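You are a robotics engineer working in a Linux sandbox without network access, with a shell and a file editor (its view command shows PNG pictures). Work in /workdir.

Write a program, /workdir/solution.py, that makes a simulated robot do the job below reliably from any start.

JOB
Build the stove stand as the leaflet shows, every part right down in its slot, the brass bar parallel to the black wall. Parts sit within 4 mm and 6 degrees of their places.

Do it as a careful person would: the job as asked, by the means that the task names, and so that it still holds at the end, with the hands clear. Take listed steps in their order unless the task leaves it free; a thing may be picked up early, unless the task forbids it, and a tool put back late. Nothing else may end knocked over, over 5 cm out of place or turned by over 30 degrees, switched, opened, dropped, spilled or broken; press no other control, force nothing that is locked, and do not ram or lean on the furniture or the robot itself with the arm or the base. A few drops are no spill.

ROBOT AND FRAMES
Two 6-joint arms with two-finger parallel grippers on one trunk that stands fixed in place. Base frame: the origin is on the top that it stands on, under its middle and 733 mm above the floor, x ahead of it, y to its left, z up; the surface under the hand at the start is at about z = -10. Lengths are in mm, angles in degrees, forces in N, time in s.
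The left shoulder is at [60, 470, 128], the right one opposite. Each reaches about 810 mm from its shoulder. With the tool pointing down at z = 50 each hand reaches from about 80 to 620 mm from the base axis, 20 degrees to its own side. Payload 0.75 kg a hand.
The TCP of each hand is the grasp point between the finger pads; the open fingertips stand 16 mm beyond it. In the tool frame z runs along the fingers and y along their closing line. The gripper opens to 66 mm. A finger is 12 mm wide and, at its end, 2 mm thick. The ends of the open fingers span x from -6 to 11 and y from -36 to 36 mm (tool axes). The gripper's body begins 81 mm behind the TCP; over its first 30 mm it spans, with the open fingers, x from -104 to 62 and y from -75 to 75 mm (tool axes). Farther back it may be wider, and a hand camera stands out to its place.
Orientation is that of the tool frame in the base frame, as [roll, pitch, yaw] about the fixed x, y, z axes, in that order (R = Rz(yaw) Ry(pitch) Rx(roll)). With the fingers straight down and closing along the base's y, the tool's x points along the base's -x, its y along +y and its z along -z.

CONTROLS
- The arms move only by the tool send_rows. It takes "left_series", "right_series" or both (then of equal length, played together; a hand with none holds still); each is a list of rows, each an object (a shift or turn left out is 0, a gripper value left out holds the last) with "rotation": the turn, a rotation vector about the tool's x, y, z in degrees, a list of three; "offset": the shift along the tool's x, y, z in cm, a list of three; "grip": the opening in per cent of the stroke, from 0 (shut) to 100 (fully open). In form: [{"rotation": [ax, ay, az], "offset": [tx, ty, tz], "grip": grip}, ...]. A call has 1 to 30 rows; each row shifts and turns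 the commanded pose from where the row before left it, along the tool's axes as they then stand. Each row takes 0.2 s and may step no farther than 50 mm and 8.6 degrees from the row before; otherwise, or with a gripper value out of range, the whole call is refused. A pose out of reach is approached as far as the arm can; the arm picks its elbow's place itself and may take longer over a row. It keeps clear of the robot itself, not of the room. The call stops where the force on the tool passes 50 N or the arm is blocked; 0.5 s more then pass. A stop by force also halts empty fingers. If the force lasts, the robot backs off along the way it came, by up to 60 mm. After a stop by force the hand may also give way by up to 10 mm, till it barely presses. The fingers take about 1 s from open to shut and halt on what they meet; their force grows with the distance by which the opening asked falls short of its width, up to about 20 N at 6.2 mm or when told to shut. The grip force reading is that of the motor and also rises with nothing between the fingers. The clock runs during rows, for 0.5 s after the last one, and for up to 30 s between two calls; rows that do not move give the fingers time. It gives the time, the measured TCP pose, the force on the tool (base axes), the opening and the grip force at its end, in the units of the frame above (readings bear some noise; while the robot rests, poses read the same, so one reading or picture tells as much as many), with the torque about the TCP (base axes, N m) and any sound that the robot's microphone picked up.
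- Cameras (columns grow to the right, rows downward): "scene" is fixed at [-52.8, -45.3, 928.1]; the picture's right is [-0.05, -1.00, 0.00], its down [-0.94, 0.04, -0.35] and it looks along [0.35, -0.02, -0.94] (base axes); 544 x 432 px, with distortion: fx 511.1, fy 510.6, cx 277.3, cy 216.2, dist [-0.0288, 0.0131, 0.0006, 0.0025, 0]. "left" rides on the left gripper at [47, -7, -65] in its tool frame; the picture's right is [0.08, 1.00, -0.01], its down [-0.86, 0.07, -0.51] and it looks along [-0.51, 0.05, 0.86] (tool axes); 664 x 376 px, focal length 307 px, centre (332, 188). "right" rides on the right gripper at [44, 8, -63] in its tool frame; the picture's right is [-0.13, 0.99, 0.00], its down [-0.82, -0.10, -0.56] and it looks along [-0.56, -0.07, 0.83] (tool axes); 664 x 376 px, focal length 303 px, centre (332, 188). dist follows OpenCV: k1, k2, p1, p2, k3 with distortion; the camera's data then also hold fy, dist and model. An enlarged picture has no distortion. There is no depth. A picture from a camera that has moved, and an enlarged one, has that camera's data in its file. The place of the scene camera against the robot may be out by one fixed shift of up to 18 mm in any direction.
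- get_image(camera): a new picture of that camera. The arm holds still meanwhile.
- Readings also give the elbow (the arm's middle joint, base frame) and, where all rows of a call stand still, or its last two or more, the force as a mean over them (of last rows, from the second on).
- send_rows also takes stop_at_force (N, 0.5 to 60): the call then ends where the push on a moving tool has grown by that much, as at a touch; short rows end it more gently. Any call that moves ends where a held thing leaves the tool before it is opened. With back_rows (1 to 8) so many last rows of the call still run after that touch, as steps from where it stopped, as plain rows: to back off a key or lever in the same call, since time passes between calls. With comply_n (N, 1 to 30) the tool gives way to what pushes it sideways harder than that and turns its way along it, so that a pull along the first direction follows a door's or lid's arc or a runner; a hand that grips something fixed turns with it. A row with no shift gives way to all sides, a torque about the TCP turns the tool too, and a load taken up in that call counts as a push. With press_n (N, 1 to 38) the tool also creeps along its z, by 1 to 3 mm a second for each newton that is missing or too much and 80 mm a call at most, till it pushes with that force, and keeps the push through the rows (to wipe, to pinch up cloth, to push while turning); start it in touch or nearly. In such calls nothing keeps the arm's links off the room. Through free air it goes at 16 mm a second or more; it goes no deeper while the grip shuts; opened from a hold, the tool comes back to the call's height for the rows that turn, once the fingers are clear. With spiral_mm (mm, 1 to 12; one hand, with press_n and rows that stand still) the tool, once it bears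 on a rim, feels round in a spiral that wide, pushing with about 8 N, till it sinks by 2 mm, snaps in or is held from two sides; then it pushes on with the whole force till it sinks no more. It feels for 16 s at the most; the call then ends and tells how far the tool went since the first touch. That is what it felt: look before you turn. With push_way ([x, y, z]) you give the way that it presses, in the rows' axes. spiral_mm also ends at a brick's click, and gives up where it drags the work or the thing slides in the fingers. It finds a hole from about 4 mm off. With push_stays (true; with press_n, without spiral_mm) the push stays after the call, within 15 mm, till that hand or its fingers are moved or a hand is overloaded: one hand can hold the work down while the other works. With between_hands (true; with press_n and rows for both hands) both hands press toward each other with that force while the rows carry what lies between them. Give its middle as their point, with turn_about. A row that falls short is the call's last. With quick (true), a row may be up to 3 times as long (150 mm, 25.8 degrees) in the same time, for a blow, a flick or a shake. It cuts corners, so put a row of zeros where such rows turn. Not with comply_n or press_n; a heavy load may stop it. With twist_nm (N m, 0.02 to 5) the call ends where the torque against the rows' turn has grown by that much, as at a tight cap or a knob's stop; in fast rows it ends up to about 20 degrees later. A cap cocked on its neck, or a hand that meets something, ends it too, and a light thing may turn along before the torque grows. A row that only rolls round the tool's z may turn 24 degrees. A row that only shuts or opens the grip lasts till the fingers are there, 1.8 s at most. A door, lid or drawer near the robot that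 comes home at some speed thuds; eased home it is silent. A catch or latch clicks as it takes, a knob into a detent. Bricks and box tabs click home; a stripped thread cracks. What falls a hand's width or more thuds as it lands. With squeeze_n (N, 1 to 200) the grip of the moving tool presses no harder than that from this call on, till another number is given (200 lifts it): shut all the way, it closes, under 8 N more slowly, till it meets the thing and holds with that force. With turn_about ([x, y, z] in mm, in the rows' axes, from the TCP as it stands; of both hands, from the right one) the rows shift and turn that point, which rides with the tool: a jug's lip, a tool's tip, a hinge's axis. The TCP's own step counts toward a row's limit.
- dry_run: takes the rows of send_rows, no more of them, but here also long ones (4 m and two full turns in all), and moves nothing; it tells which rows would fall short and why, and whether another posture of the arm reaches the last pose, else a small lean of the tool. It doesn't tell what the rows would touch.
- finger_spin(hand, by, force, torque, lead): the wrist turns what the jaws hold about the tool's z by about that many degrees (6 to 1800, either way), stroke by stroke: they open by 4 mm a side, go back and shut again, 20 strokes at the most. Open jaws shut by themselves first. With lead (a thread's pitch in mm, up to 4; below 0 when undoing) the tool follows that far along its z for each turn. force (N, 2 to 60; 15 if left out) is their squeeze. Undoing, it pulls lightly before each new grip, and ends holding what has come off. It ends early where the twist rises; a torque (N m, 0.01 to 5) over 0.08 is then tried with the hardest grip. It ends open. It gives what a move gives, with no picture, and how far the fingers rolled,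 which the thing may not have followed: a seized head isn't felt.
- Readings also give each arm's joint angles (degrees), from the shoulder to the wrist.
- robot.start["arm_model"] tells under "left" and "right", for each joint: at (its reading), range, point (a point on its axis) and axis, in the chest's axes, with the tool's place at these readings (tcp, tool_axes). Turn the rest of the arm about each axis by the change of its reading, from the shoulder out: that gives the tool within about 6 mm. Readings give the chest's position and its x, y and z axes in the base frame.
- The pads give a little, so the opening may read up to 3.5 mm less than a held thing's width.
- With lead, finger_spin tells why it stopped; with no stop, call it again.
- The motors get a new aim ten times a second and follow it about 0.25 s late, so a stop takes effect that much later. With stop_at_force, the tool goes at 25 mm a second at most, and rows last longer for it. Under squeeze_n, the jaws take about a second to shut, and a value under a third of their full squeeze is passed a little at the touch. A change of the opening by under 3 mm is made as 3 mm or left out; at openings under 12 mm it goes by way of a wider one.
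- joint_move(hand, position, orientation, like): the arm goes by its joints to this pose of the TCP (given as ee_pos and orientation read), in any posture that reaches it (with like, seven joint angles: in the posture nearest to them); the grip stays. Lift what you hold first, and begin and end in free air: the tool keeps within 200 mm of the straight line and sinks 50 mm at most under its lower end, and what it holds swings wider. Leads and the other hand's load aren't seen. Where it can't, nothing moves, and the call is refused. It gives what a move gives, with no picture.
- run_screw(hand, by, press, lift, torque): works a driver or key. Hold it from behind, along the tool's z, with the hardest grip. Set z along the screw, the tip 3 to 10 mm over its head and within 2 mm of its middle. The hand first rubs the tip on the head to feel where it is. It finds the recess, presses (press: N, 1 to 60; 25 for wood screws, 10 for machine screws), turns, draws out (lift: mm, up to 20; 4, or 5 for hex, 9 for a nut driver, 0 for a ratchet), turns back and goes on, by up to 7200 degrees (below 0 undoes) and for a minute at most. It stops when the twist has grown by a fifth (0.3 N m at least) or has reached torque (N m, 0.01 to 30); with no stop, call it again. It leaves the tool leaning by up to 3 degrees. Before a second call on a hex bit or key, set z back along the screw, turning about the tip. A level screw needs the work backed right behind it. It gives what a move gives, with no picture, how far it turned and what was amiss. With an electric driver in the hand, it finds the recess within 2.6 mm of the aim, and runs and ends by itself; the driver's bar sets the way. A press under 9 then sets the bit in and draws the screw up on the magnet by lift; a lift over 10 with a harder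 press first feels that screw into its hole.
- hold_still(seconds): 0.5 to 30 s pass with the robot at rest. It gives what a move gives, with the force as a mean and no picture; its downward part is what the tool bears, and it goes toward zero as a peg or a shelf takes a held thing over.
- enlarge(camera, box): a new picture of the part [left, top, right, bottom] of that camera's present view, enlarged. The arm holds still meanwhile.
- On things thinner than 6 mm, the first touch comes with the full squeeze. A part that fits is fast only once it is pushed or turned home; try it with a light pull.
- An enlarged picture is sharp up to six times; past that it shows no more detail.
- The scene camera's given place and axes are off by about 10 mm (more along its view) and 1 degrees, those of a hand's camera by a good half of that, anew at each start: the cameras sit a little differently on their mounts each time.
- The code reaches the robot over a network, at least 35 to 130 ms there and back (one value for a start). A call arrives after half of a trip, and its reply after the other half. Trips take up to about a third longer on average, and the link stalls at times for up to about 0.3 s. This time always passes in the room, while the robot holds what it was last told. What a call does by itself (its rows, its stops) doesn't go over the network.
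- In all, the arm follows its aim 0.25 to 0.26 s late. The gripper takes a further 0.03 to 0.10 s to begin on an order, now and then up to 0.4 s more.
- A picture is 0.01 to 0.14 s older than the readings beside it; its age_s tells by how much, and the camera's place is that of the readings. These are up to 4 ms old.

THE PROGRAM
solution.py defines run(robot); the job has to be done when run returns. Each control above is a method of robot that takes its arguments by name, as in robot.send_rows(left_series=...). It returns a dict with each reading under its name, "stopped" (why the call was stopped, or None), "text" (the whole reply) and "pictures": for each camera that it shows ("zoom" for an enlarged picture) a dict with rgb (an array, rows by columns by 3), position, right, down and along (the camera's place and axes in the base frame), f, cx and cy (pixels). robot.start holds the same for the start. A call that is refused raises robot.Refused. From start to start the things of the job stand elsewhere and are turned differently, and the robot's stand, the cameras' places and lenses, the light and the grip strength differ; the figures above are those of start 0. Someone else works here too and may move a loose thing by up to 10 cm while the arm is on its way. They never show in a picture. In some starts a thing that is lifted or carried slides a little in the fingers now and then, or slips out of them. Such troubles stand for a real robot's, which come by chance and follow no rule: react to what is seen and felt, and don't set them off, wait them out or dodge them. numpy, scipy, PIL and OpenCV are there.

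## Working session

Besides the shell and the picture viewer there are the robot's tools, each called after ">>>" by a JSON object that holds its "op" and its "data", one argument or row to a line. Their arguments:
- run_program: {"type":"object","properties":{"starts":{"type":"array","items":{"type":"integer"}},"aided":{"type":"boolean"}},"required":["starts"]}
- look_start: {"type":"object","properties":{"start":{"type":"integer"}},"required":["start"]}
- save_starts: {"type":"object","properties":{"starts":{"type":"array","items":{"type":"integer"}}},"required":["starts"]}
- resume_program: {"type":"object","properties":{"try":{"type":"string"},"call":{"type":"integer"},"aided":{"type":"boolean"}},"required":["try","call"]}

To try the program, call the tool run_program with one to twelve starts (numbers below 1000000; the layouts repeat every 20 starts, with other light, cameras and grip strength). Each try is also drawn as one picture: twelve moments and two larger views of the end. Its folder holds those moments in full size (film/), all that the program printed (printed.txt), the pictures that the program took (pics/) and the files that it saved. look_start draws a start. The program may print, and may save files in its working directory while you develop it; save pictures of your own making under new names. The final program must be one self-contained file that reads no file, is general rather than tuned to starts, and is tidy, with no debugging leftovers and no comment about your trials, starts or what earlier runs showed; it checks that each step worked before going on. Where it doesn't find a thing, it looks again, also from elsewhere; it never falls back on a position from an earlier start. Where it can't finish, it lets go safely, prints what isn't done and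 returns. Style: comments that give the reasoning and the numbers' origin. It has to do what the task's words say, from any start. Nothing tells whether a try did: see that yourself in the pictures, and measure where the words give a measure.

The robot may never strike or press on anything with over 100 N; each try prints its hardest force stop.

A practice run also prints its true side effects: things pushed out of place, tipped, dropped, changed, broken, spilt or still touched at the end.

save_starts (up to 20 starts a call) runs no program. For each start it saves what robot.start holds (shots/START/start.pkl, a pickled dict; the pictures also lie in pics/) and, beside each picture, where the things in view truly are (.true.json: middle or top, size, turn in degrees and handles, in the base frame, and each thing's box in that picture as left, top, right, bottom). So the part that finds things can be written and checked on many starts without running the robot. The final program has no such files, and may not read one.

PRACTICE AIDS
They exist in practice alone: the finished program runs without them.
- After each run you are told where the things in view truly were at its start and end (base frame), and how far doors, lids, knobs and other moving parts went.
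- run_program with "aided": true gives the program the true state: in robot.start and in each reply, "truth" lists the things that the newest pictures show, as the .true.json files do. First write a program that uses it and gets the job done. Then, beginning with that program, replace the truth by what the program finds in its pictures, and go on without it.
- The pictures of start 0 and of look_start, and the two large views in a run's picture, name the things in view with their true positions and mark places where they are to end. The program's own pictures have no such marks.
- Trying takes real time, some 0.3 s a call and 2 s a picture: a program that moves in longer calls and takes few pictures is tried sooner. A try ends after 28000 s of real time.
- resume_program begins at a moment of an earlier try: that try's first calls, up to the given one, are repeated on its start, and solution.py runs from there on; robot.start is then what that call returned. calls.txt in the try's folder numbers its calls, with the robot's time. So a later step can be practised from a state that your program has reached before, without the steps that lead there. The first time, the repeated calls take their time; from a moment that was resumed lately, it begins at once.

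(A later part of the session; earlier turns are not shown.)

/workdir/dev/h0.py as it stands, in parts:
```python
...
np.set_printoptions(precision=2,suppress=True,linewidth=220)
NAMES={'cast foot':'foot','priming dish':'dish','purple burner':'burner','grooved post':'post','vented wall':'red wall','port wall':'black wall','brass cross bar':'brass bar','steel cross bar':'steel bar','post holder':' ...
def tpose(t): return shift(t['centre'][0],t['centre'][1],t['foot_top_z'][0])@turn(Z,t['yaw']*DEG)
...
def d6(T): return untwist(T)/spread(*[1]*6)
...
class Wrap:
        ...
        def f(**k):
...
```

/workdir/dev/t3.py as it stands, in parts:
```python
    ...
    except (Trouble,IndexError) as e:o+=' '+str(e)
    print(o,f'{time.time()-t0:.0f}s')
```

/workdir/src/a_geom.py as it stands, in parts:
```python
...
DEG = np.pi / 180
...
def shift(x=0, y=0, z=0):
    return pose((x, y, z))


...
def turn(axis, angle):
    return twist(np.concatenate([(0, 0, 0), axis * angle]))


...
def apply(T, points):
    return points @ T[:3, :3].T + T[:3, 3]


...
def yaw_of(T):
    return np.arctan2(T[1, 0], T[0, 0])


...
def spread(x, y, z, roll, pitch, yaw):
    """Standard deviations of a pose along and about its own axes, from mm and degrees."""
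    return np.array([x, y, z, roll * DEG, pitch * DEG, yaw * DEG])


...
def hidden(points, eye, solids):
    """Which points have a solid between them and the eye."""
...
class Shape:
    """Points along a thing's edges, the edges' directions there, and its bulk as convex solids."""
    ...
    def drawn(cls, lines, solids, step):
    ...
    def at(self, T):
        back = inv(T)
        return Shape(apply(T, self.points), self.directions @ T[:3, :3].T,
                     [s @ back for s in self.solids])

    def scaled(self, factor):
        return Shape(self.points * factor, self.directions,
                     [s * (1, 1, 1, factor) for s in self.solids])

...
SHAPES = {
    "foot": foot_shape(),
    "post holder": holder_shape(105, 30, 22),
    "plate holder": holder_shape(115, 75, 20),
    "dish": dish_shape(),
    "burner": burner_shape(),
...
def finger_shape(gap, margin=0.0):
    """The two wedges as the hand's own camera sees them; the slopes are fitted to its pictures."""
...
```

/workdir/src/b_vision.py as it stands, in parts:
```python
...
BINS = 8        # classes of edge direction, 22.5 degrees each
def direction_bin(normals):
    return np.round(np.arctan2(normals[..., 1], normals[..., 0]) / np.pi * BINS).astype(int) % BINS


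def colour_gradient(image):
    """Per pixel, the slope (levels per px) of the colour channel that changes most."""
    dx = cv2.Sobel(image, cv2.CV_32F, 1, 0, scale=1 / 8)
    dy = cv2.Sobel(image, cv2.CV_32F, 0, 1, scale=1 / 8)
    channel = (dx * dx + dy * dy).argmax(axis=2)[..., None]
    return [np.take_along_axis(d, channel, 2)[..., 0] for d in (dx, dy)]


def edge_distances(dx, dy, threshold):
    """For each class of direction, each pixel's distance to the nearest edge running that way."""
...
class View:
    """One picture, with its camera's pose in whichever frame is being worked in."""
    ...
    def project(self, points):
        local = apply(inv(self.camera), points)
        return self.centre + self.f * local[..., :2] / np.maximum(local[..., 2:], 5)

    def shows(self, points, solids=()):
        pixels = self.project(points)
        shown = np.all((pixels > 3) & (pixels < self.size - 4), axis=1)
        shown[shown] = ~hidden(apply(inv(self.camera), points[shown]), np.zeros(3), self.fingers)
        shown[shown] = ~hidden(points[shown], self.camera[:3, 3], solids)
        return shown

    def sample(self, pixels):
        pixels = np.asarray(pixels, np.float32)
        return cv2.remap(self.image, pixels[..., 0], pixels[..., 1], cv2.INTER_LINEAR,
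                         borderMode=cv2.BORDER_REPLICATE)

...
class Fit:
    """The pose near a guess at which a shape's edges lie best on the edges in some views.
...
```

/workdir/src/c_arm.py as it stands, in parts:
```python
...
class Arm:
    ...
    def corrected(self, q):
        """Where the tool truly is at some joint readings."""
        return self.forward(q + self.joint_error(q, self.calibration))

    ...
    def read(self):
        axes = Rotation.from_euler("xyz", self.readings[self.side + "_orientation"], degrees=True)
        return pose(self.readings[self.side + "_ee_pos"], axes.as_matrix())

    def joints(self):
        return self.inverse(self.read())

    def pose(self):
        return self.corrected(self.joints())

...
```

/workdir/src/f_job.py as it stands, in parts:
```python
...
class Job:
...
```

View /tmp/m.png

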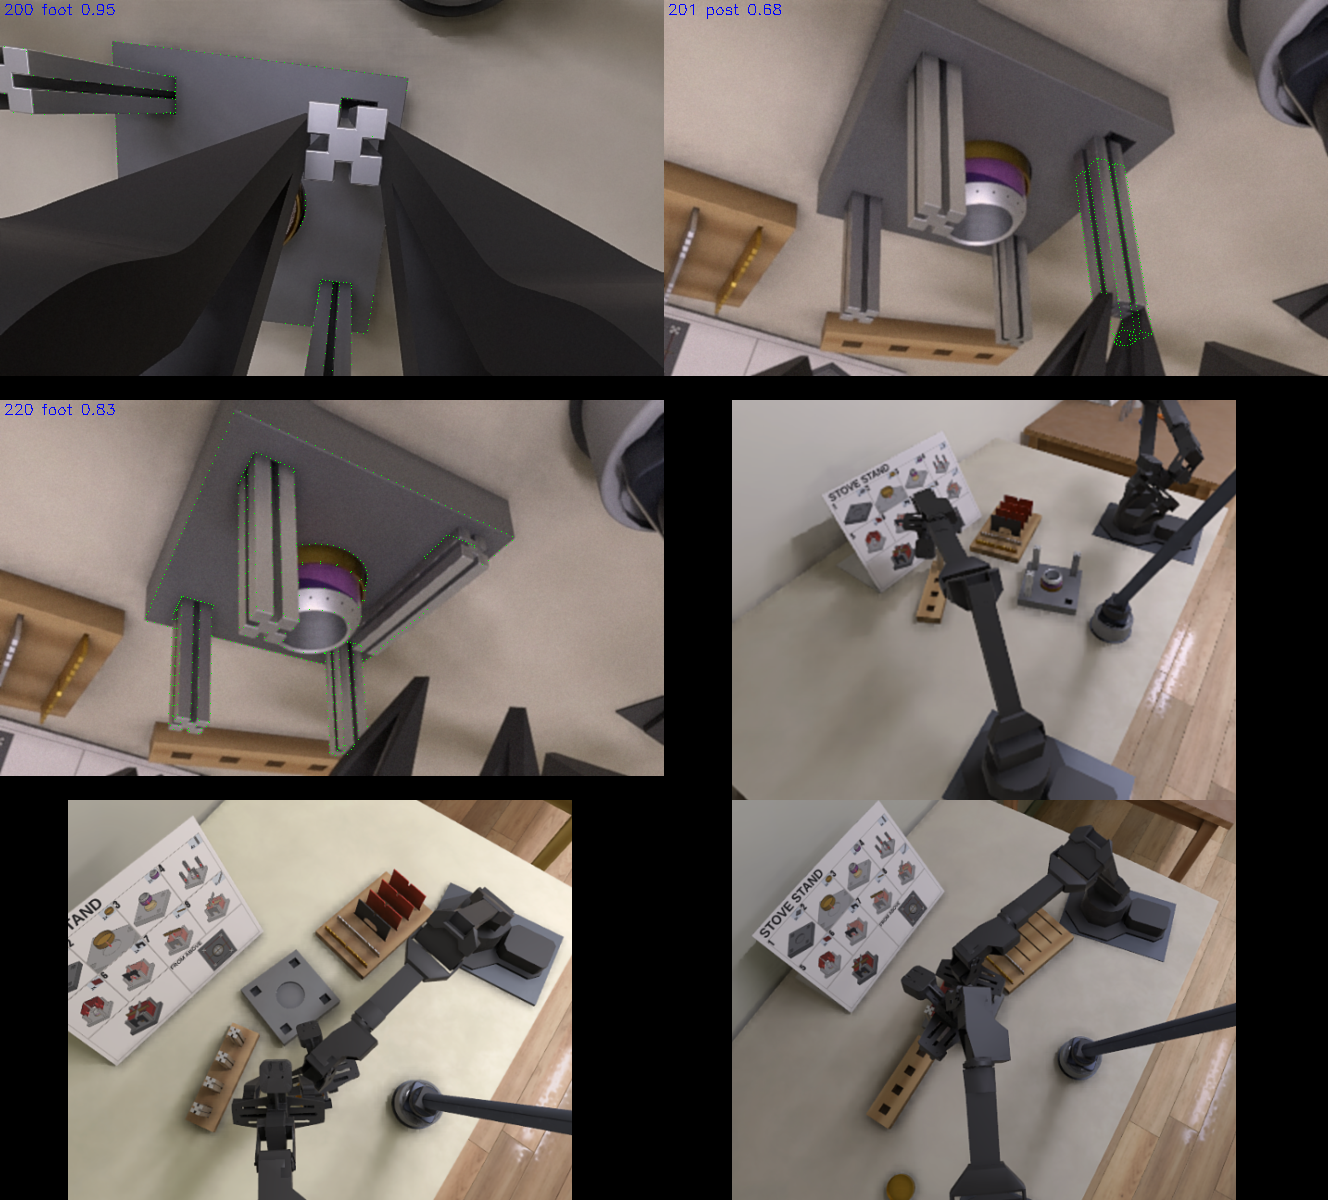

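```bash
cd /workdir && for s in 42 44 47 52 54 55 56 57; do echo "== $s"; python3 - <<EOF
import re
first=True;o=''
for l in open('runs/019_start$s/log.txt'):
    if 'PLAN' in l: first=True;name=l.split()[2]
    if 'lifted' in l: li=[float(x) for x in re.findall(r'-?\d+\.\d*',l)]
    if ' grip ' in l and first:
        first=False;v=[float(x) for x in re.findall(r'-?\d+\.\d*',l)];o+=f"{name}(lift {-li[2]:.0f}) {v[0]:.0f},{v[2]:.0f},{v[4]:.0f}° s{sup}; "
    if 'sup' in l: sup=l.split('sup')[1].split()[0]
print(o)
EOF
done; grep -E "DRAG|drag|stretch" -A0 runs/019_start51/log.txt | cut -c1-150; grep -B3 -A12 DRAG runs/019_start41/log.txt | cut -c1-150
```

```text
== 42
dish(lift 23) -1,1,-1° s0.78; burner(lift 32) 0,1,-0° s0.88; post(lift 27) 1,1,-0° s0.9; post(lift 28) 1,1,-1° s0.81; post(lift 26) 0,1,-0° s0.89; post(lift 25) 1,0,-1° s0.82; red(lift 32) 2,-1,-0° s0.83; red(lift 34) 7,-1,1° s0.76; red(lift 31) 4,3,0° s0.74; black(lift 31) 1,0,-0° s0.81; brass(lift 32) 1,-2,-1° s0.92; steel(lift 33) -0,-2,-0° s0.87; 
== 44
dish(lift 19) -1,1,-0° s0.82; burner(lift 30) -0,1,0° s0.88; post(lift 29) 0,0,0° s0.92; post(lift 32) 1,1,-1° s0.9; post(lift 31) 0,1,-1° s0.92; post(lift 30) 0,2,-1° s0.96; red(lift 33) 2,0,-0° s0.73; red(lift 33) 1,3,-0° s0.87; red(lift 30) -1,4,0° s0.79; black(lift 30) 0,3,-0° s0.84; brass(lift 29) 1,-0,-0° s0.95; steel(lift 30) 0,-2,-0° s0.95; 
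== 47
dish(lift 29) 1,1,-1° s0.79; burner(lift 22) 0,-0,-0° s0.89; post(lift 25) 0,1,0° s0.82; post(lift 22) 2,1,-1° s0.91; post(lift 20) -1,1,0° s0.87; post(lift 19) 2,-2,1° s0.68; red(lift 26) 0,-6,-0° s0.83; red(lift 38) 3,3,-1° s0.8; red(lift 41) 1,3,1° s0.84; black(lift 42) 1,-4,-1° s0.5; brass(lift 42) -2,-0,0° s0.89; steel(lift 39) 2,-2,-0° s0.88; 
== 52
dish(lift 33) 1,1,-0° s0.81; burner(lift 26) -1,-1,0° s0.9; post(lift 32) -1,0,0° s0.86; post(lift 30) 1,1,0° s0.97; post(lift 32) 0,2,0° s0.94; post(lift 33) -3,-0,-1° s0.25; red(lift 24) -2,3,0° s0.83; red(lift 27) 3,-3,1° s0.83; red(lift 28) -1,-0,0° s0.79; black(lift 28) -1,-1,0° s0.73; brass(lift 26) 3,-0,-3° s0.95; steel(lift 25) 0,-1,2° s0.94; 
== 54
dish(lift 26) -2,2,-5° s0.21; burner(lift 20) 1,1,-0° s0.94; post(lift 34) -8,-12,2° s0.89; post(lift 30) -1,1,0° s0.95; post(lift 29) 1,0,-1° s0.9; post(lift 27) 0,2,0° s0.87; red(lift 34) 1,1,0° s0.95; red(lift 36) 1,-0,-0° s0.78; red(lift 34) 2,2,0° s0.97; black(lift 33) 0,4,0° s0.73; brass(lift 34) 1,0,-0° s0.95; steel(lift 34) -0,2,-1° s0.87; 
== 55
dish(lift 19) -1,1,-0° s0.85; burner(lift 36) 1,0,0° s0.88; post(lift 30) -1,-1,0° s0.98; post(lift 26) 1,1,-1° s0.95; post(lift 24) -0,2,0° s0.97; post(lift 28) 1,2,-0° s0.92; red(lift 24) 2,0,0° s0.86; red(lift 23) -0,2,1° s0.9; red(lift 25) 0,-2,-0° s0.87; black(lift 26) -0,1,-1° s0.71; brass(lift 25) -1,-2,-0° s0.85; steel(lift 23) -2,1,0° s0.9; 
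== 56
dish(lift 31) -3,-5,0° s0.15; burner(lift 34) 1,-1,0° s0.88; post(lift 20) 0,3,-1° s0.84; post(lift 24) -2,1,1° s0.94; post(lift 20) 0,4,-0° s0.93; post(lift 25) -1,1,0° s0.94; red(lift 33) 3,-1,-1° s0.85; red(lift 37) 2,-1,-1° s0.83; red(lift 38) 2,1,0° s0.95; black(lift 34) 2,4,-0° s0.73; 
== 57
dish(lift 28) 2,1,1° s0.03; burner(lift 34) 1,1,-0° s0.85; post(lift 35) 1,1,-1° s0.85; post(lift 34) 0,2,-0° s0.92; post(lift 34) 1,1,1° s0.89; post(lift 35) 1,-1,-1° s0.98; red(lift 28) 1,-1,1° s0.89; red(lift 30) 2,2,-0° s0.77; red(lift 31) 2,1,-0° s0.81; black(lift 29) -2,2,0° s0.73; brass(lift 29) 1,-4,-1° s0.89; steel(lift 28) -0,1,-0° s0.88; 
[64] stretch 117.19 20.22
[64] DRAG 117.19 2.86 [ 51.79 -51.79  12.95] [  16.52 -169.44    0.      0.      0.    -32.12]
--
[73] drag [-1.71 -9.76 -0.51  0.47 -0.33  0.86] [-0.13 -0.3  -0.16  0.2   0.1  -0.18] [5.0, 2.9, 8.8]
[74] drag [ -2.8  -19.78  -0.51   0.48  -0.43   2.04] [-0.13 -0.3  -0.16  0.61  0.19 -0.29] [7.2, 1.5, 5.6]
--
[75] drag [ -2.28 -17.67  -0.61   0.37  -0.23   1.9 ] [-0.13 -0.3  -0.16  0.93  0.1  -0.41] [8.2, 1.3, 6.4]
--
[76] drag [ -2.18 -15.82  -0.52  -0.01  -0.36   1.81] [-0.13 -0.3  -0.16  0.92  0.2  -0.37] [8.1, 2.4, 6.9]
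[77] drag [ -1.3  -19.    -0.49  -0.02  -0.09   1.77] [-0.13 -0.3  -0.16  0.91  0.06  0.01] [5.7, -1.4, 4.9]
[78] drag [ -1.51 -21.73  -0.82  -0.09  -0.4    2.19] [-0.13 -0.3  -0.16  0.82  0.21  0.37] [7.5, -0.1, 10.8]
--
[79] drag [ -1.1  -21.74  -1.28  -0.    -0.35   2.67] [-0.13 -0.3  -0.16  0.81  0.3   0.28] [5.2, -1.7, 6.5]
[80] drag [ -0.9  -22.3   -2.25   0.08  -0.27   3.54] [-0.13 -0.3  -0.16  0.87  0.21 -0.5 ] [7.8, -1.9, 9.3]
[81] drag [ -0.99 -22.26  -2.25   0.08  -0.31   3.14] [-0.13 -0.3  -0.16  0.94  0.14 -0.97] [6.6, -0.2, 6.9]
--
[85] stretch 76.42 -12.82
--
[109] stretch 75.9 -7.15
--
[134] stretch 76.02 76.02
[134] DRAG 76.02 -3.5 [ 51.79 -51.79  12.95] [  39.1  -143.22   -0.35   -0.01    0.05  -22.94]
--
[142] drag [  0.73 -10.98   1.8    0.29   0.05   1.06] [-0.15 -0.25 -0.28  0.18  0.34 -0.12] [1.4, -1.4, 0.7]
[143] drag [  0.85 -17.01   1.99   0.27   0.26   1.82] [-0.15 -0.25 -0.28  0.43  0.33 -0.16] [2.7, -1.9, 4.2]
[144] drag [  1.24 -27.14   1.92   0.48   0.18   2.91] [-0.15 -0.25 -0.28  0.85  0.41 -0.27] [6.8, -2.2, 6.2]
--
[145] drag [  1.2  -10.91   1.28  -0.02   0.25   1.29] [-0.15 -0.25 -0.28  0.83  0.39 -0.26] [2.0, -2.2, 5.3]
[146] drag [  1.92 -21.06   1.36  -0.03   0.24   2.48] [-0.15 -0.25 -0.28  0.82  0.42 -0.24] [5.7, -0.6, 5.3]
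--
[147] drag [  2.77 -15.     1.3    0.14   0.51   2.33] [-0.15 -0.25 -0.28  0.94  0.25 -0.78] [2.0, -5.6, 3.7]
[148] drag [  3.98 -24.64   1.29   0.14   0.51   3.41] [-0.15 -0.25 -0.28  1.07  0.18 -1.28] [2.7, -7.5, 4.4]
--
[149] drag [  3.24 -14.91   1.31  -0.06   0.65   1.75] [-0.15 -0.25 -0.28  1.03 -0.09 -1.24] [1.3, -8.5, 3.2]
[150] drag [  3.19 -14.93   1.36  -0.25   0.61   1.56] [-0.15 -0.25 -0.28  0.81 -0.33 -0.91] [0.7, -8.8, 4.7]
--
[154] stretch 42.51 42.51
[154] DRAG 42.51 -7.0 [51.79 51.79 12.95] [ 34.87 -42.5   -0.1   -0.08  -0.   -27.85]
--
[160] drag [-3.84 -8.08  2.21  0.47 -0.16  0.45] [-0.1  -0.27 -0.31  0.32  0.2  -0.03] [8.2, 8.2, 4.3]
[161] drag [ -2.72 -11.49   4.4    0.21  -0.12   1.73] [-0.1  -0.27 -0.31  0.51  0.57 -0.45] [8.0, 6.7, 2.6]
--
[162] drag [ -1.46 -12.68   4.17   0.09   0.56   1.73] [-0.1  -0.27 -0.31  0.59  0.26 -0.64] [8.3, 5.7, 2.3]
--
[163] drag [ -0.15 -13.14   4.51   0.05   0.35   1.86] [-0.1  -0.27 -0.31  0.64  0.37 -0.84] [6.9, 5.2, 3.8]
--
[164] drag [ -0.72 -13.08   4.45  -0.04   0.62   1.54] [-0.1  -0.27 -0.31  0.61  0.13 -0.71] [8.2, 5.1, 3.1]
--
[165] drag [ -0.96 -12.88   4.39   0.01   0.24   1.81] [-0.1  -0.27 -0.31  0.63  0.3  -0.84] [7.2, 4.0, 2.8]
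--
[166] drag [ -1.35 -12.97   4.53  -0.09   0.54   1.94] [-0.1  -0.27 -0.31  0.55  0.12 -0.97] [7.9, 6.8, 3.2]
--
[167] drag [ -0.72 -13.26   4.28  -0.05   0.34   2.05] [-0.1  -0.27 -0.31  0.51  0.19 -1.17] [6.9, 4.8, 2.3]
[168] drag [ -0.72 -13.26   4.18  -0.05   0.34   2.05] [-0.1  -0.27 -0.31  0.47  0.26 -1.37] [6.3, 3.9, 3.3]
--
[172] stretch -3.18 -3.18
[64] things 16
[64] CHECKPOINT dish
[64] stretch 138.82 25.47
[64] DRAG 138.82 69.5 [59.33 59.33 14.83] [ -20.04 -110.3     0.      0.      0.    -38.37]
[64] travel right 1 30
[66] foot [ 1.08 -0.31 -1.33 -0.1   0.04  0.21] sup 0.99 130 err [0.1  0.07 0.11 0.16 0.13 0.08]
[70] drag [-7.01 -5.68  0.77  0.06 -1.17  0.38] [-0.14 -0.3  -0.17 -0.09  0.49 -0.  ] [13.2, 9.0, 5.9]
[71] drag [ -5.58 -12.17  -0.13   0.31  -0.96   1.14] [-0.14 -0.3  -0.17  0.16  0.93 -0.02] [15.9, 8.8, 5.9]
[72] drag [ -5.06 -17.26  -0.66   0.34  -0.56   1.88] [-0.14 -0.3  -0.17  0.45  0.88 -0.18] [17.7, 6.5, 4.6]
[73] drag [ -4.69 -21.88  -0.73   0.28  -0.32   2.2 ] [-0.14 -0.3  -0.17  0.68  0.57 -0.13] [17.8, 5.2, 5.0]
[74] drag [ -5.17 -26.39  -1.55   0.16  -1.02   2.72] [-0.14 -0.3  -0.17  0.79  0.93  0.05] [18.3, 5.4, 6.1]
[75] drag [ -4.53 -29.18  -2.07   0.38  -0.49   3.07] [-0.14 -0.3  -0.17  1.12  0.69  0.09] [18.9, 3.8, 5.4]
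[76] drag [ -4.97 -32.13  -2.35   0.35  -0.7    3.64] [-0.14 -0.3  -0.17  1.41  0.6   0.01] [19.0, 0.9, 6.2]
[77] drag [ -5.71 -34.82  -3.2    0.02  -1.01   4.03] [-0.14 -0.3  -0.17  1.39  0.66  0.18] [18.1, 0.1, 7.6]
[78] drag [ -5.63 -34.76  -3.2    0.02  -1.01   4.03] [-0.14 -0.3  -0.17  1.37  0.73  0.34] [17.2, -0.2, 8.6]
[80] travel right 1 30
[82] foot [ 3.54 -1.35 -0.29 -0.17 -0.13  5.17] sup 1.0 340 err [0.12 0.09 0.18 0.11 0.08 0.05]
[82] stretch 138.63 19.14
[82] DRAG 138.63 63.07 [ 59.33 -59.33  14.83] [-24.01 -73.81  -0.18  -0.06   0.08 -26.67]
[82] travel right 1 30
[84] foot [-0.99 -1.37 -0.62  0.06  0.08  0.15] sup 0.99 271 err [0.1  0.08 0.13 0.08 0.08 0.05]
[88] drag [  0.69 -10.96  -1.41   0.45   0.01   1.12] [-0.05 -0.25 -0.16  0.17 -0.26 -0.11] [1.3, -4.9, 6.7]
[89] drag [  2.7  -20.69  -1.49   0.65  -0.04   2.06] [-0.05 -0.25 -0.16  0.79 -0.2  -0.08] [3.6, -8.4, 8.9]
[90] drag [  5.23 -30.15  -1.5    0.64   0.27   3.35] [-0.05 -0.25 -0.16  1.4  -0.31 -0.04] [0.9, -16.2, 11.3]
[91] drag [  8.07 -39.67  -1.7    0.62   0.59   4.54] [-0.05 -0.25 -0.16  2.01 -0.61  0.11] [2.1, -20.1, 11.3]
[92] drag [  6.2  -37.49  -2.22  -0.04   0.52   5.51] [-0.05 -0.25 -0.16  1.99 -1.08 -0.2 ] [2.3, -20.1, 15.5]
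[93] drag [  5.29 -40.43  -2.56  -0.09  -0.1    4.16] [-0.05 -0.25 -0.16  1.9  -1.01  0.92] [5.1, -19.2, 17.1]
[94] drag [  5.33 -44.    -2.56   0.25  -0.3    4.66] [-0.05 -0.25 -0.16  2.11 -0.71  1.71] [5.6, -17.6, 13.0]
[95] drag [  4.28 -44.03  -3.23   0.18  -0.14   5.72] [-0.05 -0.25 -0.16  2.28 -0.77  1.66] [6.3, -15.8, 12.7]
[96] drag [  4.28 -44.04  -3.33   0.19  -0.14   5.72] [-0.05 -0.25 -0.16  2.44 -0.85  1.6 ] [6.6, -16.7, 12.0]
[98] travel right 1 30
```

```bash
cd /workdir
mkdir -p data && for s in 41 42 44 47 51 52 54 55 56 57; do cp runs/019_start$s/survey.pkl data/survey$s.pkl; done
cat > dev/sv.py <<'EOF'
import sys,glob
exec(''.join(open(f).read() for f in sorted(glob.glob('/workdir/src/*.py')))+open('/workdir/dev/h0.py').read())
note=lambda *a:None
def load(n,cal=True,which=range(4)):
    d=pickle.load(open(f'/workdir/data/survey{n}.pkl','rb'))
    class Rb: start=d['start']
    job=Job(Rb);views=[]
    for a in job.arms:
        if cal: a.calibration=d['cal'][a.side][0]
        a.mount=d['cal'][a.side][1]
        own=[v for v in d['views'] if v[0]==a.side]
        for i in which:
            _,_,q,p=own[i];views.append(View(p,a.corrected(q)@a.mount,finger_shape(66,1).at(inv(a.mount)).solids))
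    return job,views,d
EOF
cat > dev/s1.py <<'EOF'
exec(open('/workdir/dev/sv.py').read())
rows=[]
for n in (41,52,57):
    job,views,d=load(n)
    xs=np.arange(760,-160,-3.);ys=np.arange(660,-660,-3.)
    P=np.stack([*np.meshgrid(xs,ys,indexing='ij'),np.full((len(xs),len(ys)),d['foot'][2,3])],-1)
    W=np.array([v.sample(v.project(P)) for v in views]);M=np.array([v.shows(P.reshape(-1,3)).reshape(P.shape[:2]) for v in views])
    W[~M]=np.nan
    rows.append(np.hstack([np.nan_to_num(W[1]),np.nan_to_num(W[6]),np.nan_to_num(np.nanmedian(W,0))]))
cv2.imwrite('/tmp/m.png',np.vstack(rows)[...,::-1])
EOF
python3 dev/s1.py 2>&1 | grep -v -i nan; du -sh runs
```

```text
[ WARN:0@1.715] global loadsave.cpp:1063 imwrite_ Unsupported depth image for selected encoder is fallbacked to CV_8U.
1.4G	runs
```

View /tmp/m.png

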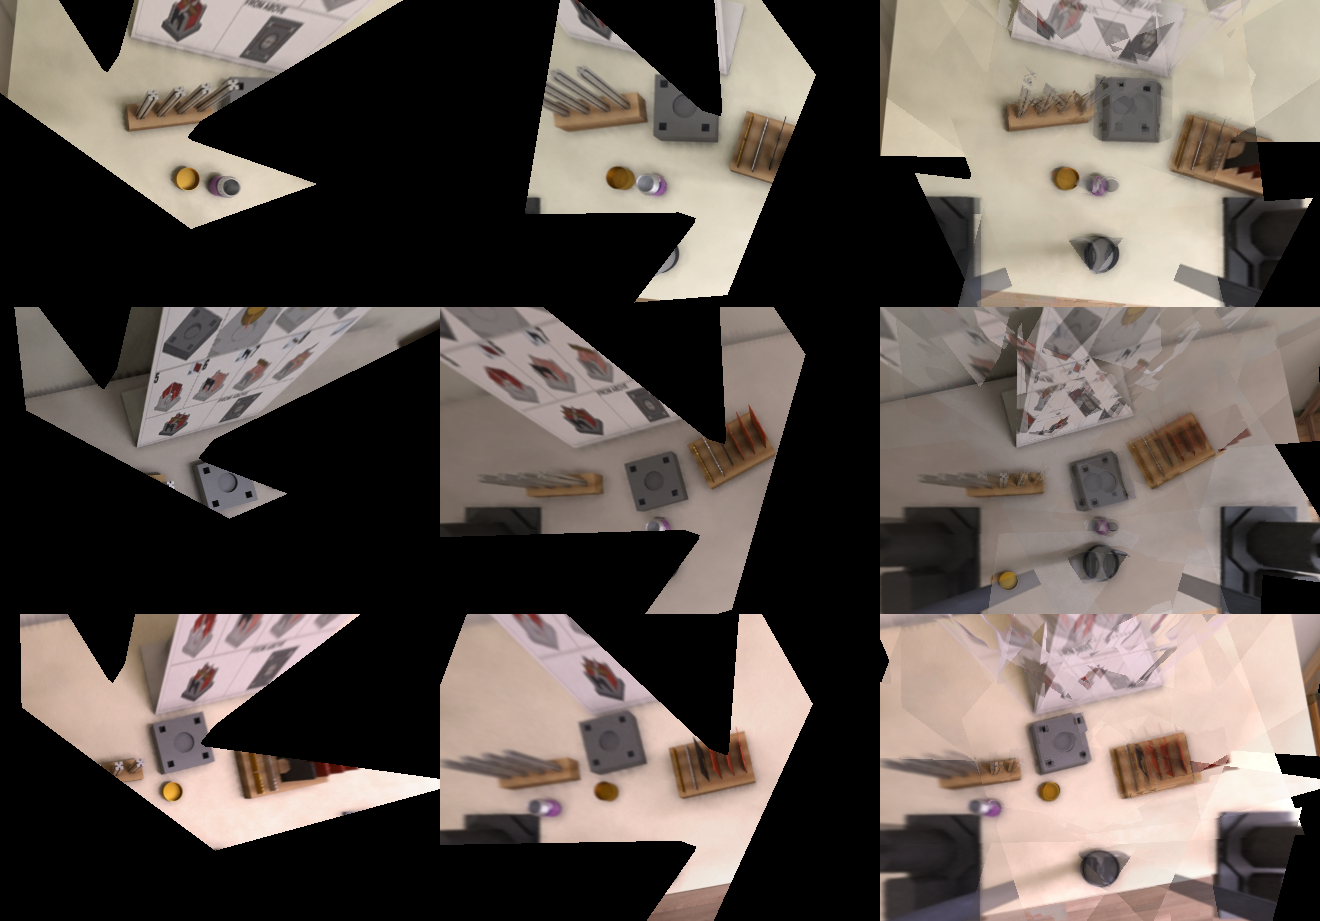

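```bash
cd /workdir && cat > src/d_find.py <<'EOF'


# ---------------------------------------------------------------- searching the table

CELL = 3        # mm; about one pixel of a picture from across the table
# Ranges of hue (degrees) and saturation, wide enough for the cameras' colour casts.
COLOURS = {"wood": (12, 50, .33, .8), "brass": (24, 62, .6, 1), "purple": (255, 335, .25, 1),
           "red": (-20, 17, .5, 1)}


def coloured(rgb, colour):
    hue, saturation, _ = cv2.split(cv2.cvtColor(rgb, cv2.COLOR_RGB2HSV))
    first, last, palest, deepest = COLOURS[colour]
    return ((hue - first) % 360 < last - first) & (saturation > palest) & (saturation <= deepest)


class Overhead:
    """What some views show of a stretch of the table, laid out as if seen from straight above.

    An edge that truly lies at a given height falls on the same cells from every side. The
    leaflet's drawings of the parts don't.
    """

    def __init__(self, views, middle, half, cover=()):
        self.views, self.cover, self.levels = views, list(cover), {}
        spans = [np.arange(m - h, m + h, CELL) for m, h in zip(middle, half)]
        self.cells = np.stack(np.meshgrid(*spans, [0.0], indexing="ij"), axis=-1)[:, :, 0]

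    def level(self, z):
        """Each view laid out at a height, and each one's say over each cell."""
        size = self.cells.shape[1::-1]
        coarse = self.cells[2::4, 2::4] + z * Z
        images = [view.sample(view.project(self.cells + z * Z)) for view in self.views]
        shown = [view.shows(coarse.reshape(-1, 3), self.cover).reshape(coarse.shape[:2])
                 for view in self.views]
        shown = np.array([cv2.resize(np.float32(s), size) > 0.9 for s in shown], np.float32)
        return zip(images, shown / (shown.sum(axis=0) + 0.3))

    def edges(self, z):
        """For each direction, how much better than its surroundings each cell shows an edge."""
        if z not in self.levels:
            total = np.zeros((BINS, *self.cells.shape[:2]), np.float32)
            for image, say in self.level(z):
                if say.any():
                    hits = np.maximum(0, 1 - edge_distances(*colour_gradient(image), 2) / 2.5)
                    total += say * (hits - np.array([cv2.blur(h, (15, 15)) for h in hits]) / 2)
            self.levels[z] = total
        return self.levels[z]

    def tint(self, colour, z, size):
        """The share of a colour around each cell."""
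        share = sum(say * coloured(image, colour) for image, say in self.level(z))
        return cv2.blur(share, (round(size / CELL),) * 2)

    def scores(self, shape):
        """How well a shape's level edges that show from above are borne out, at each cell."""
        chosen = np.flatnonzero((abs(shape.directions[:, 2]) < 0.2)
                                & ~hidden(shape.points * (0.98, 0.98, 1), 1e5 * Z, shape.solids))
        chosen = chosen[::len(chosen) // 100 + 1]
        total = np.zeros(self.cells.shape[:2], np.float32)
        for (x, y, z), way in zip(shape.points[chosen], shape.directions[chosen]):
            hits = self.edges(4 * round(z / 4))[direction_bin(way[:2] * (-1, 1))]
            total += cv2.warpAffine(hits, np.array([[1, 0, -y / CELL], [0, 1, -x / CELL]]),
                                    hits.shape[::-1], flags=cv2.INTER_NEAREST)
        return total / len(chosen)

    def find(self, shape, rests, bonus=0, count=3):
        """The best places for a shape in any of some poses over the origin, with their scores."""
        best, which = np.full(self.cells.shape[:2], -1.0), np.zeros(self.cells.shape[:2], int)
        for k, rest in enumerate(rests):
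            scores = self.scores(shape.at(rest)) + bonus
            best, which = np.maximum(best, scores), np.where(scores > best, k, which)
        peaks = np.argwhere(best == cv2.dilate(best, np.ones((21, 21))))
        peaks = sorted(map(tuple, peaks), key=lambda cell: -best[cell])[:count]
        return [(best[cell], pose(self.cells[cell]) @ rests[which[cell]]) for cell in peaks]
EOF
cat > dev/s2.py <<'EOF'
exec(open('/workdir/dev/sv.py').read())
for n in (41,42,44,47,51,52,54,55,56,57):
    job,views,d=load(n);s=d['s'];z=d['foot'][2,3];t0=time.time()
    ov=Overhead(views,(300,0),(450,660))
    tr={NAMES[t['name']]:tpose(t) for t in d['truth']}
    o=f'{n} '
    for name,span,col,h,size in(('post holder',180,'wood',20,50),('plate holder',180,'wood',20,120),('dish',1,'brass',10,40),('burner',1,'purple',15,50)):
        b=ov.tint(col,z+h,size)
        r=ov.find(SHAPES[name].scaled(s),[shift(z=z)@turn(Z,a*DEG) for a in range(0,span,3)])
        def at(T): i=((T[:2,3]-ov.cells[0,0,:2])/CELL).round().astype(int);return b[i[0],i[1]]
        o+=name[:6]+' '+' '.join(f"{sc:.2f}/{at(T):.2f}@{norm((T-tr[name])[:2,3]):.0f}" for sc,T in r[:2])+' | '
    print(o,f'{time.time()-t0:.0f}s')
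EOF
python3 dev/s2.py
```

```text
41 post h 0.31/0.73@2 0.29/0.00@635 | plate  0.36/0.56@4 0.30/0.00@338 | dish 0.59/0.93@2 0.44/0.00@118 | burner 0.54/0.18@3 0.31/0.00@228 |  3s
42 post h 0.40/0.76@8 0.39/0.60@872 | plate  0.45/0.72@2 0.36/0.49@56 | dish 0.54/0.94@5 0.48/0.00@308 | burner 0.60/0.13@6 0.34/0.00@475 |  2s
44 post h 0.34/0.00@442 0.33/0.83@5 | plate  0.39/0.60@5 0.35/0.00@233 | dish 0.58/0.00@199 0.47/0.92@4 | burner 0.46/0.10@5 0.38/0.00@168 |  2s
47 post h 0.37/0.71@7 0.34/0.00@493 | plate  0.51/0.71@2 0.33/0.67@59 | dish 0.52/0.92@6 0.47/0.00@269 | burner 0.46/0.24@10 0.34/0.00@427 |  2s
51 post h 0.48/0.64@2 0.31/0.00@850 | plate  0.49/0.75@4 0.31/0.22@451 | dish 0.57/0.93@3 0.43/0.00@342 | burner 0.53/0.15@3 0.37/0.00@457 |  2s
52 post h 0.39/0.66@11 0.39/0.00@708 | plate  0.51/0.72@5 0.37/0.77@53 | dish 0.53/0.00@399 0.46/0.63@8 | burner 0.61/0.17@5 0.33/0.00@338 |  2s
54 post h 0.39/0.64@4 0.33/0.39@646 | plate  0.35/0.00@367 0.35/0.53@4 | dish 0.56/0.94@4 0.49/0.00@158 | burner 0.56/0.23@4 0.39/0.00@408 |  2s
55 post h 0.39/0.76@3 0.38/0.00@756 | plate  0.53/0.71@1 0.30/0.00@462 | dish 0.55/0.93@3 0.50/0.00@247 | burner 0.49/0.16@3 0.30/0.00@645 |  2s
56 post h 0.41/0.66@9 0.28/0.04@76 | plate  0.34/0.00@228 0.32/0.01@313 | dish 0.61/0.00@425 0.48/0.90@8 | burner 0.37/0.20@10 0.30/0.00@674 |  2s
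57 post h 0.42/0.65@7 0.33/0.61@513 | plate  0.47/0.70@3 0.31/0.00@314 | dish 0.50/0.94@6 0.48/0.00@144 | burner 0.48/0.21@11 0.32/0.00@641 |  2s
```

```bash
cd /workdir && cat > dev/s2.py <<'EOF'
exec(open('/workdir/dev/sv.py').read())
for n in (41,42,44,47,51,52,54,55,56,57):
  for which in (range(4),):
    job,views,d=load(n,which=which);s=d['s'];z=d['foot'][2,3];t0=time.time()
    ov=Overhead(views,(300,0),(450,660),SHAPES['foot'].scaled(s).at(d['foot']).solids)
    tr={NAMES[t['name']]:tpose(t) for t in d['truth']}
    o=f'{n} '
    for name,span,col,h,size,full in(('post holder',180,'wood',20,50,.6),('plate holder',180,'wood',20,120,.45),('dish',1,'brass',10,40,.6),('burner',1,'purple',15,50,.08)):
        b=np.minimum(ov.tint(col,z+h,size)/full,1)*.4
        r=ov.find(SHAPES[name].scaled(s),[shift(z=z)@turn(Z,a*DEG) for a in range(0,span,3)],b)
        o+=name[:6]+' '+' '.join(f"{sc:.2f}@{norm((T-tr[name])[:2,3]):.0f}" for sc,T in r[:2])+(f" y{((yaw_of(r[0][1])-yaw_of(tr[name]))/DEG+90)%180-90:.0f}" if span>1 else '')+' | '
    print(o,f'{time.time()-t0:.0f}s')
    job,views,d=load(n,False,which);o='   foot '
    for v in views:
        ov=Overhead([v],(300,0),(350,400))
        r=[(sc,k,T) for k in (.8,.86,.92,.99,1.06,1.14,1.22) for sc,T in ov.find(SHAPES['foot'].scaled(k),[shift(z=20-24*k)@turn(Z,a*DEG) for a in range(0,90,5)],count=1)]
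        sc,k,T=max(r,key=lambda r:r[0]);f=Fit(SHAPES['foot'].scaled(k),T,spread(6,6,15,3,3,3),[v])
        o+=f"{sc:.2f}/{f.support:.2f}({f.count})@{norm((T-tr['foot'])[:2,3]):.0f},{k/s:.2f}  "
    print(o,f'{time.time()-t0:.0f}s')
EOF
python3 dev/s2.py
```

```text
41 post h 0.71@2 0.67@440 y2 | plate  0.76@4 0.64@108 y-1 | dish 0.99@2 0.44@118 | burner 0.94@3 0.71@46 |  2s
   foot 0.18/0.48(169)@312,0.70  0.19/0.56(198)@304,0.75  0.31/0.99(303)@18,1.07  0.20/0.51(180)@195,0.70  0.14/0.48(130)@123,0.70  0.23/0.96(236)@47,1.07  0.25/0.99(238)@54,0.93  0.25/0.98(262)@107,0.81   12s
42 post h 0.80@8 0.79@872 y0 | plate  0.85@2 0.76@56 y2 | dish 0.94@5 0.40@423 | burner 1.00@6 0.34@475 |  2s
   foot 0.19/0.48(151)@279,1.12  0.36/1.00(306)@6,0.97  0.36/0.89(315)@29,1.04  0.18/0.30(92)@114,0.79  0.14/0.36(126)@242,0.79  0.23/0.56(195)@168,0.79  0.41/0.97(342)@19,1.04  0.25/1.00(212)@54,0.90   11s
44 post h 0.73@5 0.70@449 y-2 | plate  0.79@5 0.61@410 y-1 | dish 0.87@4 0.54@188 | burner 0.86@5 0.38@168 |  2s
   foot 0.12/0.44(124)@329,0.86  0.49/1.00(328)@20,0.99  0.44/1.00(352)@20,0.99  0.16/0.51(180)@228,0.86  0.20/0.48(168)@286,0.86  0.40/0.94(330)@47,1.06  0.41/0.90(318)@44,0.99  0.21/0.61(181)@230,0.92   11s
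47 post h 0.77@7 0.70@236 y-2 | plate  0.91@2 0.73@59 y0 | dish 0.92@6 0.38@340 | burner 0.86@10 0.34@427 |  2s
   foot 0.16/0.49(149)@356,0.75  0.30/0.99(211)@35,0.92  0.44/1.00(352)@17,0.99  0.16/0.44(154)@192,0.75  0.21/0.47(167)@295,0.92  0.47/0.92(318)@27,1.06  0.45/0.90(318)@3,0.99  0.24/0.98(187)@19,0.99   12s
51 post h 0.88@2 0.71@407 y1 | plate  0.89@4 0.70@55 y1 | dish 0.97@3 0.36@327 | burner 0.93@3 0.37@457 |  2s
   foot 0.22/0.52(184)@207,0.80  0.24/0.54(190)@215,1.06  0.45/0.98(342)@12,0.99  0.21/0.99(172)@30,1.06  0.39/0.98(340)@72,0.86  0.37/1.00(305)@55,0.92  0.24/0.51(179)@247,0.80  0.17/0.84(142)@90,1.14   12s
52 post h 0.79@11 0.70@49 y0 | plate  0.91@5 0.74@53 y-1 | dish 0.86@8 0.41@332 | burner 1.01@5 0.33@338 |  2s
   foot 0.17/0.38(105)@376,0.93  0.36/1.00(256)@27,1.07  0.44/1.00(352)@25,1.07  0.15/0.52(184)@261,0.86  0.16/0.49(145)@268,0.86  0.30/0.91(259)@68,1.14  0.44/0.99(349)@31,1.07  0.21/0.66(215)@167,0.86   12s
54 post h 0.79@4 0.66@571 y-2 | plate  0.75@4 0.62@58 y-1 | dish 0.96@4 0.52@274 | burner 0.96@4 0.39@408 |  2s
   foot 0.16/0.49(159)@386,0.80  0.40/0.97(332)@23,0.92  0.42/0.99(350)@22,0.99  0.18/0.38(133)@277,0.92  0.16/0.59(123)@355,0.80  0.45/0.99(349)@17,1.06  0.45/0.92(324)@28,0.99  0.34/0.99(236)@34,0.99   12s
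55 post h 0.79@3 0.69@570 y-1 | plate  0.93@1 0.57@577 y1 | dish 0.95@3 0.37@466 | burner 0.89@3 0.30@645 |  2s
   foot 0.16/0.51(175)@326,0.88  0.49/0.99(347)@6,1.01  0.48/0.91(319)@7,1.01  0.41/1.00(279)@7,1.01  0.23/0.56(189)@446,1.08  0.29/0.95(236)@32,0.94  0.46/0.98(346)@16,1.01  0.15/0.35(122)@241,0.82   11s
56 post h 0.81@9 0.66@497 y0 | plate  0.69@12 0.68@25 y1 | dish 0.88@8 0.41@573 | burner 0.77@10 0.57@51 |  2s
   foot 0.20/0.54(191)@292,0.72  0.21/0.57(202)@260,0.72  0.34/1.00(275)@28,1.09  0.26/0.99(174)@12,1.02  0.13/0.39(104)@150,1.09  0.21/0.53(180)@137,0.95  0.31/1.00(268)@26,1.02  0.31/0.99(266)@38,1.02   11s
57 post h 0.82@7 0.73@513 y1 | plate  0.87@3 0.48@480 y0 | dish 0.90@6 0.53@825 | burner 0.88@11 0.32@641 |  2s
   foot 0.32/1.00(234)@29,0.95  0.45/0.95(323)@21,1.03  0.29/0.99(217)@24,1.03  0.23/0.98(180)@29,1.03  0.12/0.37(101)@233,1.10  0.22/0.59(206)@334,0.83  0.39/0.96(339)@19,0.95  0.24/0.60(206)@302,0.95   12s
```

```bash
cd /workdir && cat > dev/s3.py <<'EOF'
exec(open('/workdir/dev/sv.py').read())
for n in (41,42,44,47,51,52,54,55,56,57):
    job,views,d=load(n);s=d['s'];z=d['foot'][2,3];t0=time.time()
    t=[t for t in d['truth'] if t['name']=='leaflet'][0];w,dp,h=t['size'];L=tpose(t)@shift(y=-dp/2)
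    ov=Overhead(views,(530,0),(270,560))
    line=Shape.drawn([np.array([(-170,0,0),(170,0,0)])],[],4)
    r=ov.find(line,[shift(z=z+2)@turn(Z,a*DEG) for a in range(-130,-50,2)],count=30)
    out=[]
    for sc,T in r:
        if all(abs((inv(U)@T)[1,3])>25 for _,U in out): out.append((sc,T))
    print(n,w,dp,h,L[:2,3].round(),[f"{sc:.2f} {d6(inv(L)@T)[[0,1,5]].round()}" for sc,T in out[:4]])
    sc,T=min(out,key=lambda r:abs((inv(L)@r[1])[1,3]))
    P=apply(T,np.outer(np.arange(-330,331,3),X));i=np.clip(((P-ov.cells[0,0])[:,:2]/CELL).round().astype(int),0,np.array(ov.cells.shape[:2])-1)
    e=ov.edges(4*round((z+2)/4))[direction_bin(T[:2,0]*(-1,1))][i[:,0],i[:,1]]
    print('   ',''.join(str(int(np.clip(v*10,0,9))) for v in e[:220].reshape(-1,2).mean(1)))
    print('   ',''.join('#' if abs(v)<w/2 else ' ' for v in apply(inv(L),P)[:220:2,0]))
EOF
python3 dev/s3.py
```

```text
41 482.0 218.0 286.0 [587.  35.] ['0.46 [36. -1.  0.]', '0.34 [ -25. -217.   20.]', '0.32 [ 264. -197.   12.]', '0.29 [-11. 149.   0.]']
    00000000233322222123333133444332344424442243244444344565534412554545565555555545445131444220000000000000000000
             #################################################################################                    
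42 417.0 191.0 264.0 [482. -49.] ['0.54 [27. -3.  1.]', '0.42 [303. 239.   3.]', '0.37 [-243. -219.   -5.]', '0.33 [ 178. -125.   25.]']
    00001213210000134523323331333424345453444544355564656556565665656444566666556566564740000000000000000000000000
                    ######################################################################                        
44 410.0 184.0 266.0 [488. -62.] ['0.53 [-21.  -1.  -0.]', '0.33 [-316. -245.   20.]', '0.31 [121. -49. -22.]', '0.31 [298. 247.  -2.]']
    00000000000000000000000115655655555655655656645545555555554444554555544654654654545645545647411000000000000000
                             ####################################################################                 
47 471.0 201.0 267.0 [574. -45.] ['0.46 [47.  6. -0.]', '0.45 [ 195. -211.   16.]', '0.40 [ -65. -117.   30.]', '0.32 [135. -42.  16.]']
    00000000023210012333333245344323344334334423454344244444444444455456565456456343454454100001201012000000000000
            ###############################################################################                       
51 405.0 208.0 254.0 [621.  -3.] ['0.56 [ 8.  2. -0.]', '0.42 [-102. -150.  -28.]', '0.40 [ 397. -274.    8.]', '0.33 [ 270. -127.    8.]']
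    10000000000000111101577544434535576554566554355445555555654666655466666436666444566433400000000000000000000000
                        ####################################################################                      
52 370.0 171.0 264.0 [391.  76.] ['0.51 [-4. -4.  1.]', '0.42 [-271.  -60.  -15.]', '0.38 [-255.  209.   -3.]', '0.33 [175. -65.   9.]']
    00000000000000000000000002564635444465546554545646554656565554455354644444443433333333211000000000000000000000
                             ##############################################################                       
54 470.0 202.0 263.0 [ 521. -109.] ['0.55 [55. -2. -0.]', '0.50 [ 40. 146.  -0.]', '0.33 [-265.  273.   -6.]', '0.28 [ 289. -187.  -10.]']
    00000000333332223443344444444455446566666555555445556666665554445555555555554555555663000000000000000000000000
           ##############################################################################                         
55 408.0 217.0 257.0 [599. 106.] ['0.47 [-28.   3.   1.]', '0.45 [514. -38.  41.]', '0.33 [ -81. -151.   21.]', '0.28 [402.  87.  41.]']
    00000000000000000000000002575564654656533656756425533445455344343443543543532534424324223221210000000000000010
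                              ####################################################################                
56 471.0 217.0 276.0 [ 580. -138.] ['0.54 [-10.  -4.   1.]', '0.43 [-356. -283.    1.]', '0.32 [  79. -177.  -17.]', '0.31 [  5. 188.   1.]']
    00000000000000002365553552255555555555445445645455456556655565466465653654653554554444433334546200000000000000
                      ##############################################################################              
57 401.0 212.0 283.0 [502.   4.] ['0.47 [-6. -1.  0.]', '0.36 [-428.  -92.  -10.]', '0.30 [-205. -186.    2.]', '0.29 [-234.  327.   -4.]']
    00000000000000000111000231434434444444334544255244555535555554455555654554444343344444210013310000000000000000
                           ###################################################################                    
```

```bash
cd /workdir && python3 - <<'EOF'
exec(open('/workdir/dev/sv.py').read())
job,views,d=load(41)
a=job.arms[0];print(a.links,d['start']['arm_model']['left']['range'],d['start']['arm_model']['left']['at'],a.joints()/DEG)
EOF
grep -h " shut " runs/019_start5[467]/log.txt | awk '{print $(NF-1),$NF}' | tr '\n' ';'; echo; grep -h " shut " runs/019_start4[1247]/log.txt runs/019_start5[125]/log.txt| awk '{print $(NF-1),$NF}' | tr '\n' ';'; echo; grep -h " lifted " runs/019_start5[4]/log.txt | head -4; grep PLAN runs/019_start54/log.txt | head -4; sed -n '190,200p' runs/019_start47/calls.txt; cat runs/019_start52/printed.txt | head; ls runs/019_start52
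```

```text
[305.9  299.97 199.74] [[-175.0, 175.0], [-104.0, 70.0], [0.0, 0.0], [2.0, 178.0], [-175.0, 175.0], [-105.0, 126.0], [-175.0, 175.0]] [56.22, 41.03, 0.0, 31.09, 0.0, 109.0, 55.96] [-56.25  52.24  19.88   0.01 108.96 -56.04]
0.0 1.0;52.0 52.97;17.3 17.99;17.3 17.99;17.5 17.99;17.3 17.99;1.4 2.5;1.4 2.5;1.4 2.5;1.4 2.5;1.4 2.5;1.4 2.5;0.0 1.12;58.5 59.26;19.8 20.13;19.8 20.13;19.8 20.13;19.8 20.13;1.8 2.8;1.8 2.8;1.8 2.8;1.8 2.8;0.0 0.96;50.4 51.06;16.8 17.34;16.8 17.34;16.8 17.34;16.8 17.34;1.3 2.41;1.5 2.41;1.5 2.41;1.5 2.41;1.5 2.41;1.5 2.41;
1.3 1.14;1.1 1.02;53.1 53.89;17.8 18.3;17.8 18.3;17.8 18.3;17.8 18.3;1.3 2.54;1.3 2.54;1.5 2.54;1.3 2.54;1.6 2.54;1.6 2.54;1.1 0.93;48.6 49.46;16.2 16.8;16.2 16.8;16.2 16.8;16.2 16.8;1.1 2.33;1.1 2.33;1.1 2.33;1.1 2.33;1.1 2.33;1.1 2.33;1.2 1.07;55.9 56.85;18.9 19.31;18.9 19.31;18.9 19.31;18.9 19.31;1.6 2.68;1.4 2.68;1.6 2.68;1.6 2.68;1.6 2.68;1.6 2.68;1.3 1.0;52.1 52.79;17.2 17.93;0.5 0.93;48.3 49.19;16.2 16.71;16.2 16.71;16.2 16.71;16.2 16.71;1.3 2.32;1.3 2.32;1.3 2.32;1.3 2.32;1.3 2.32;1.3 2.32;1.3 0.98;51.2 52.02;17.2 17.67;17.2 17.67;17.2 17.67;17.2 17.67;1.3 2.45;1.3 2.45;1.3 2.45;1.3 2.45;1.3 2.45;1.3 2.45;
[73] lifted [  1.85  -1.1  -25.89   0.07   1.1    0.04] 0.0
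[95] lifted [  1.24   0.38 -19.78  -0.14   1.82   0.04] 52.0
[156] lifted [ -5.65  -1.34 -33.75   0.12  -0.56  -0.33] 17.3
[179] lifted [  2.15   1.   -29.99  -0.48   0.34  -0.1 ] 17.3
[64] PLAN dish right 0.02 0.0
[85] PLAN burner right 0.19 8.0
[145] PLAN post right 0.19 8.0
[168] PLAN post left 0.04 0.0
190 340.3 s enlarge
191 340.4 s enlarge
192 341.9 s send_rows
193 344.0 s send_rows
194 345.8 s send_rows
195 346.9 s send_rows
196 348.7 s send_rows
197 355.5 s send_rows
198 356.7 s send_rows
199 358.6 s send_rows
200 358.6 s enlarge
done
calls.txt
ck113.pkl
ck138.pkl
ck160.pkl
ck184.pkl
ck210.pkl
ck237.pkl
ck268.pkl
ck291.pkl
ck319.pkl
ck343.pkl
ck64.pkl
ck88.pkl
film
film.png
log.txt
ov
pics
printed.txt
solution.py
start.pkl
survey.pkl
```

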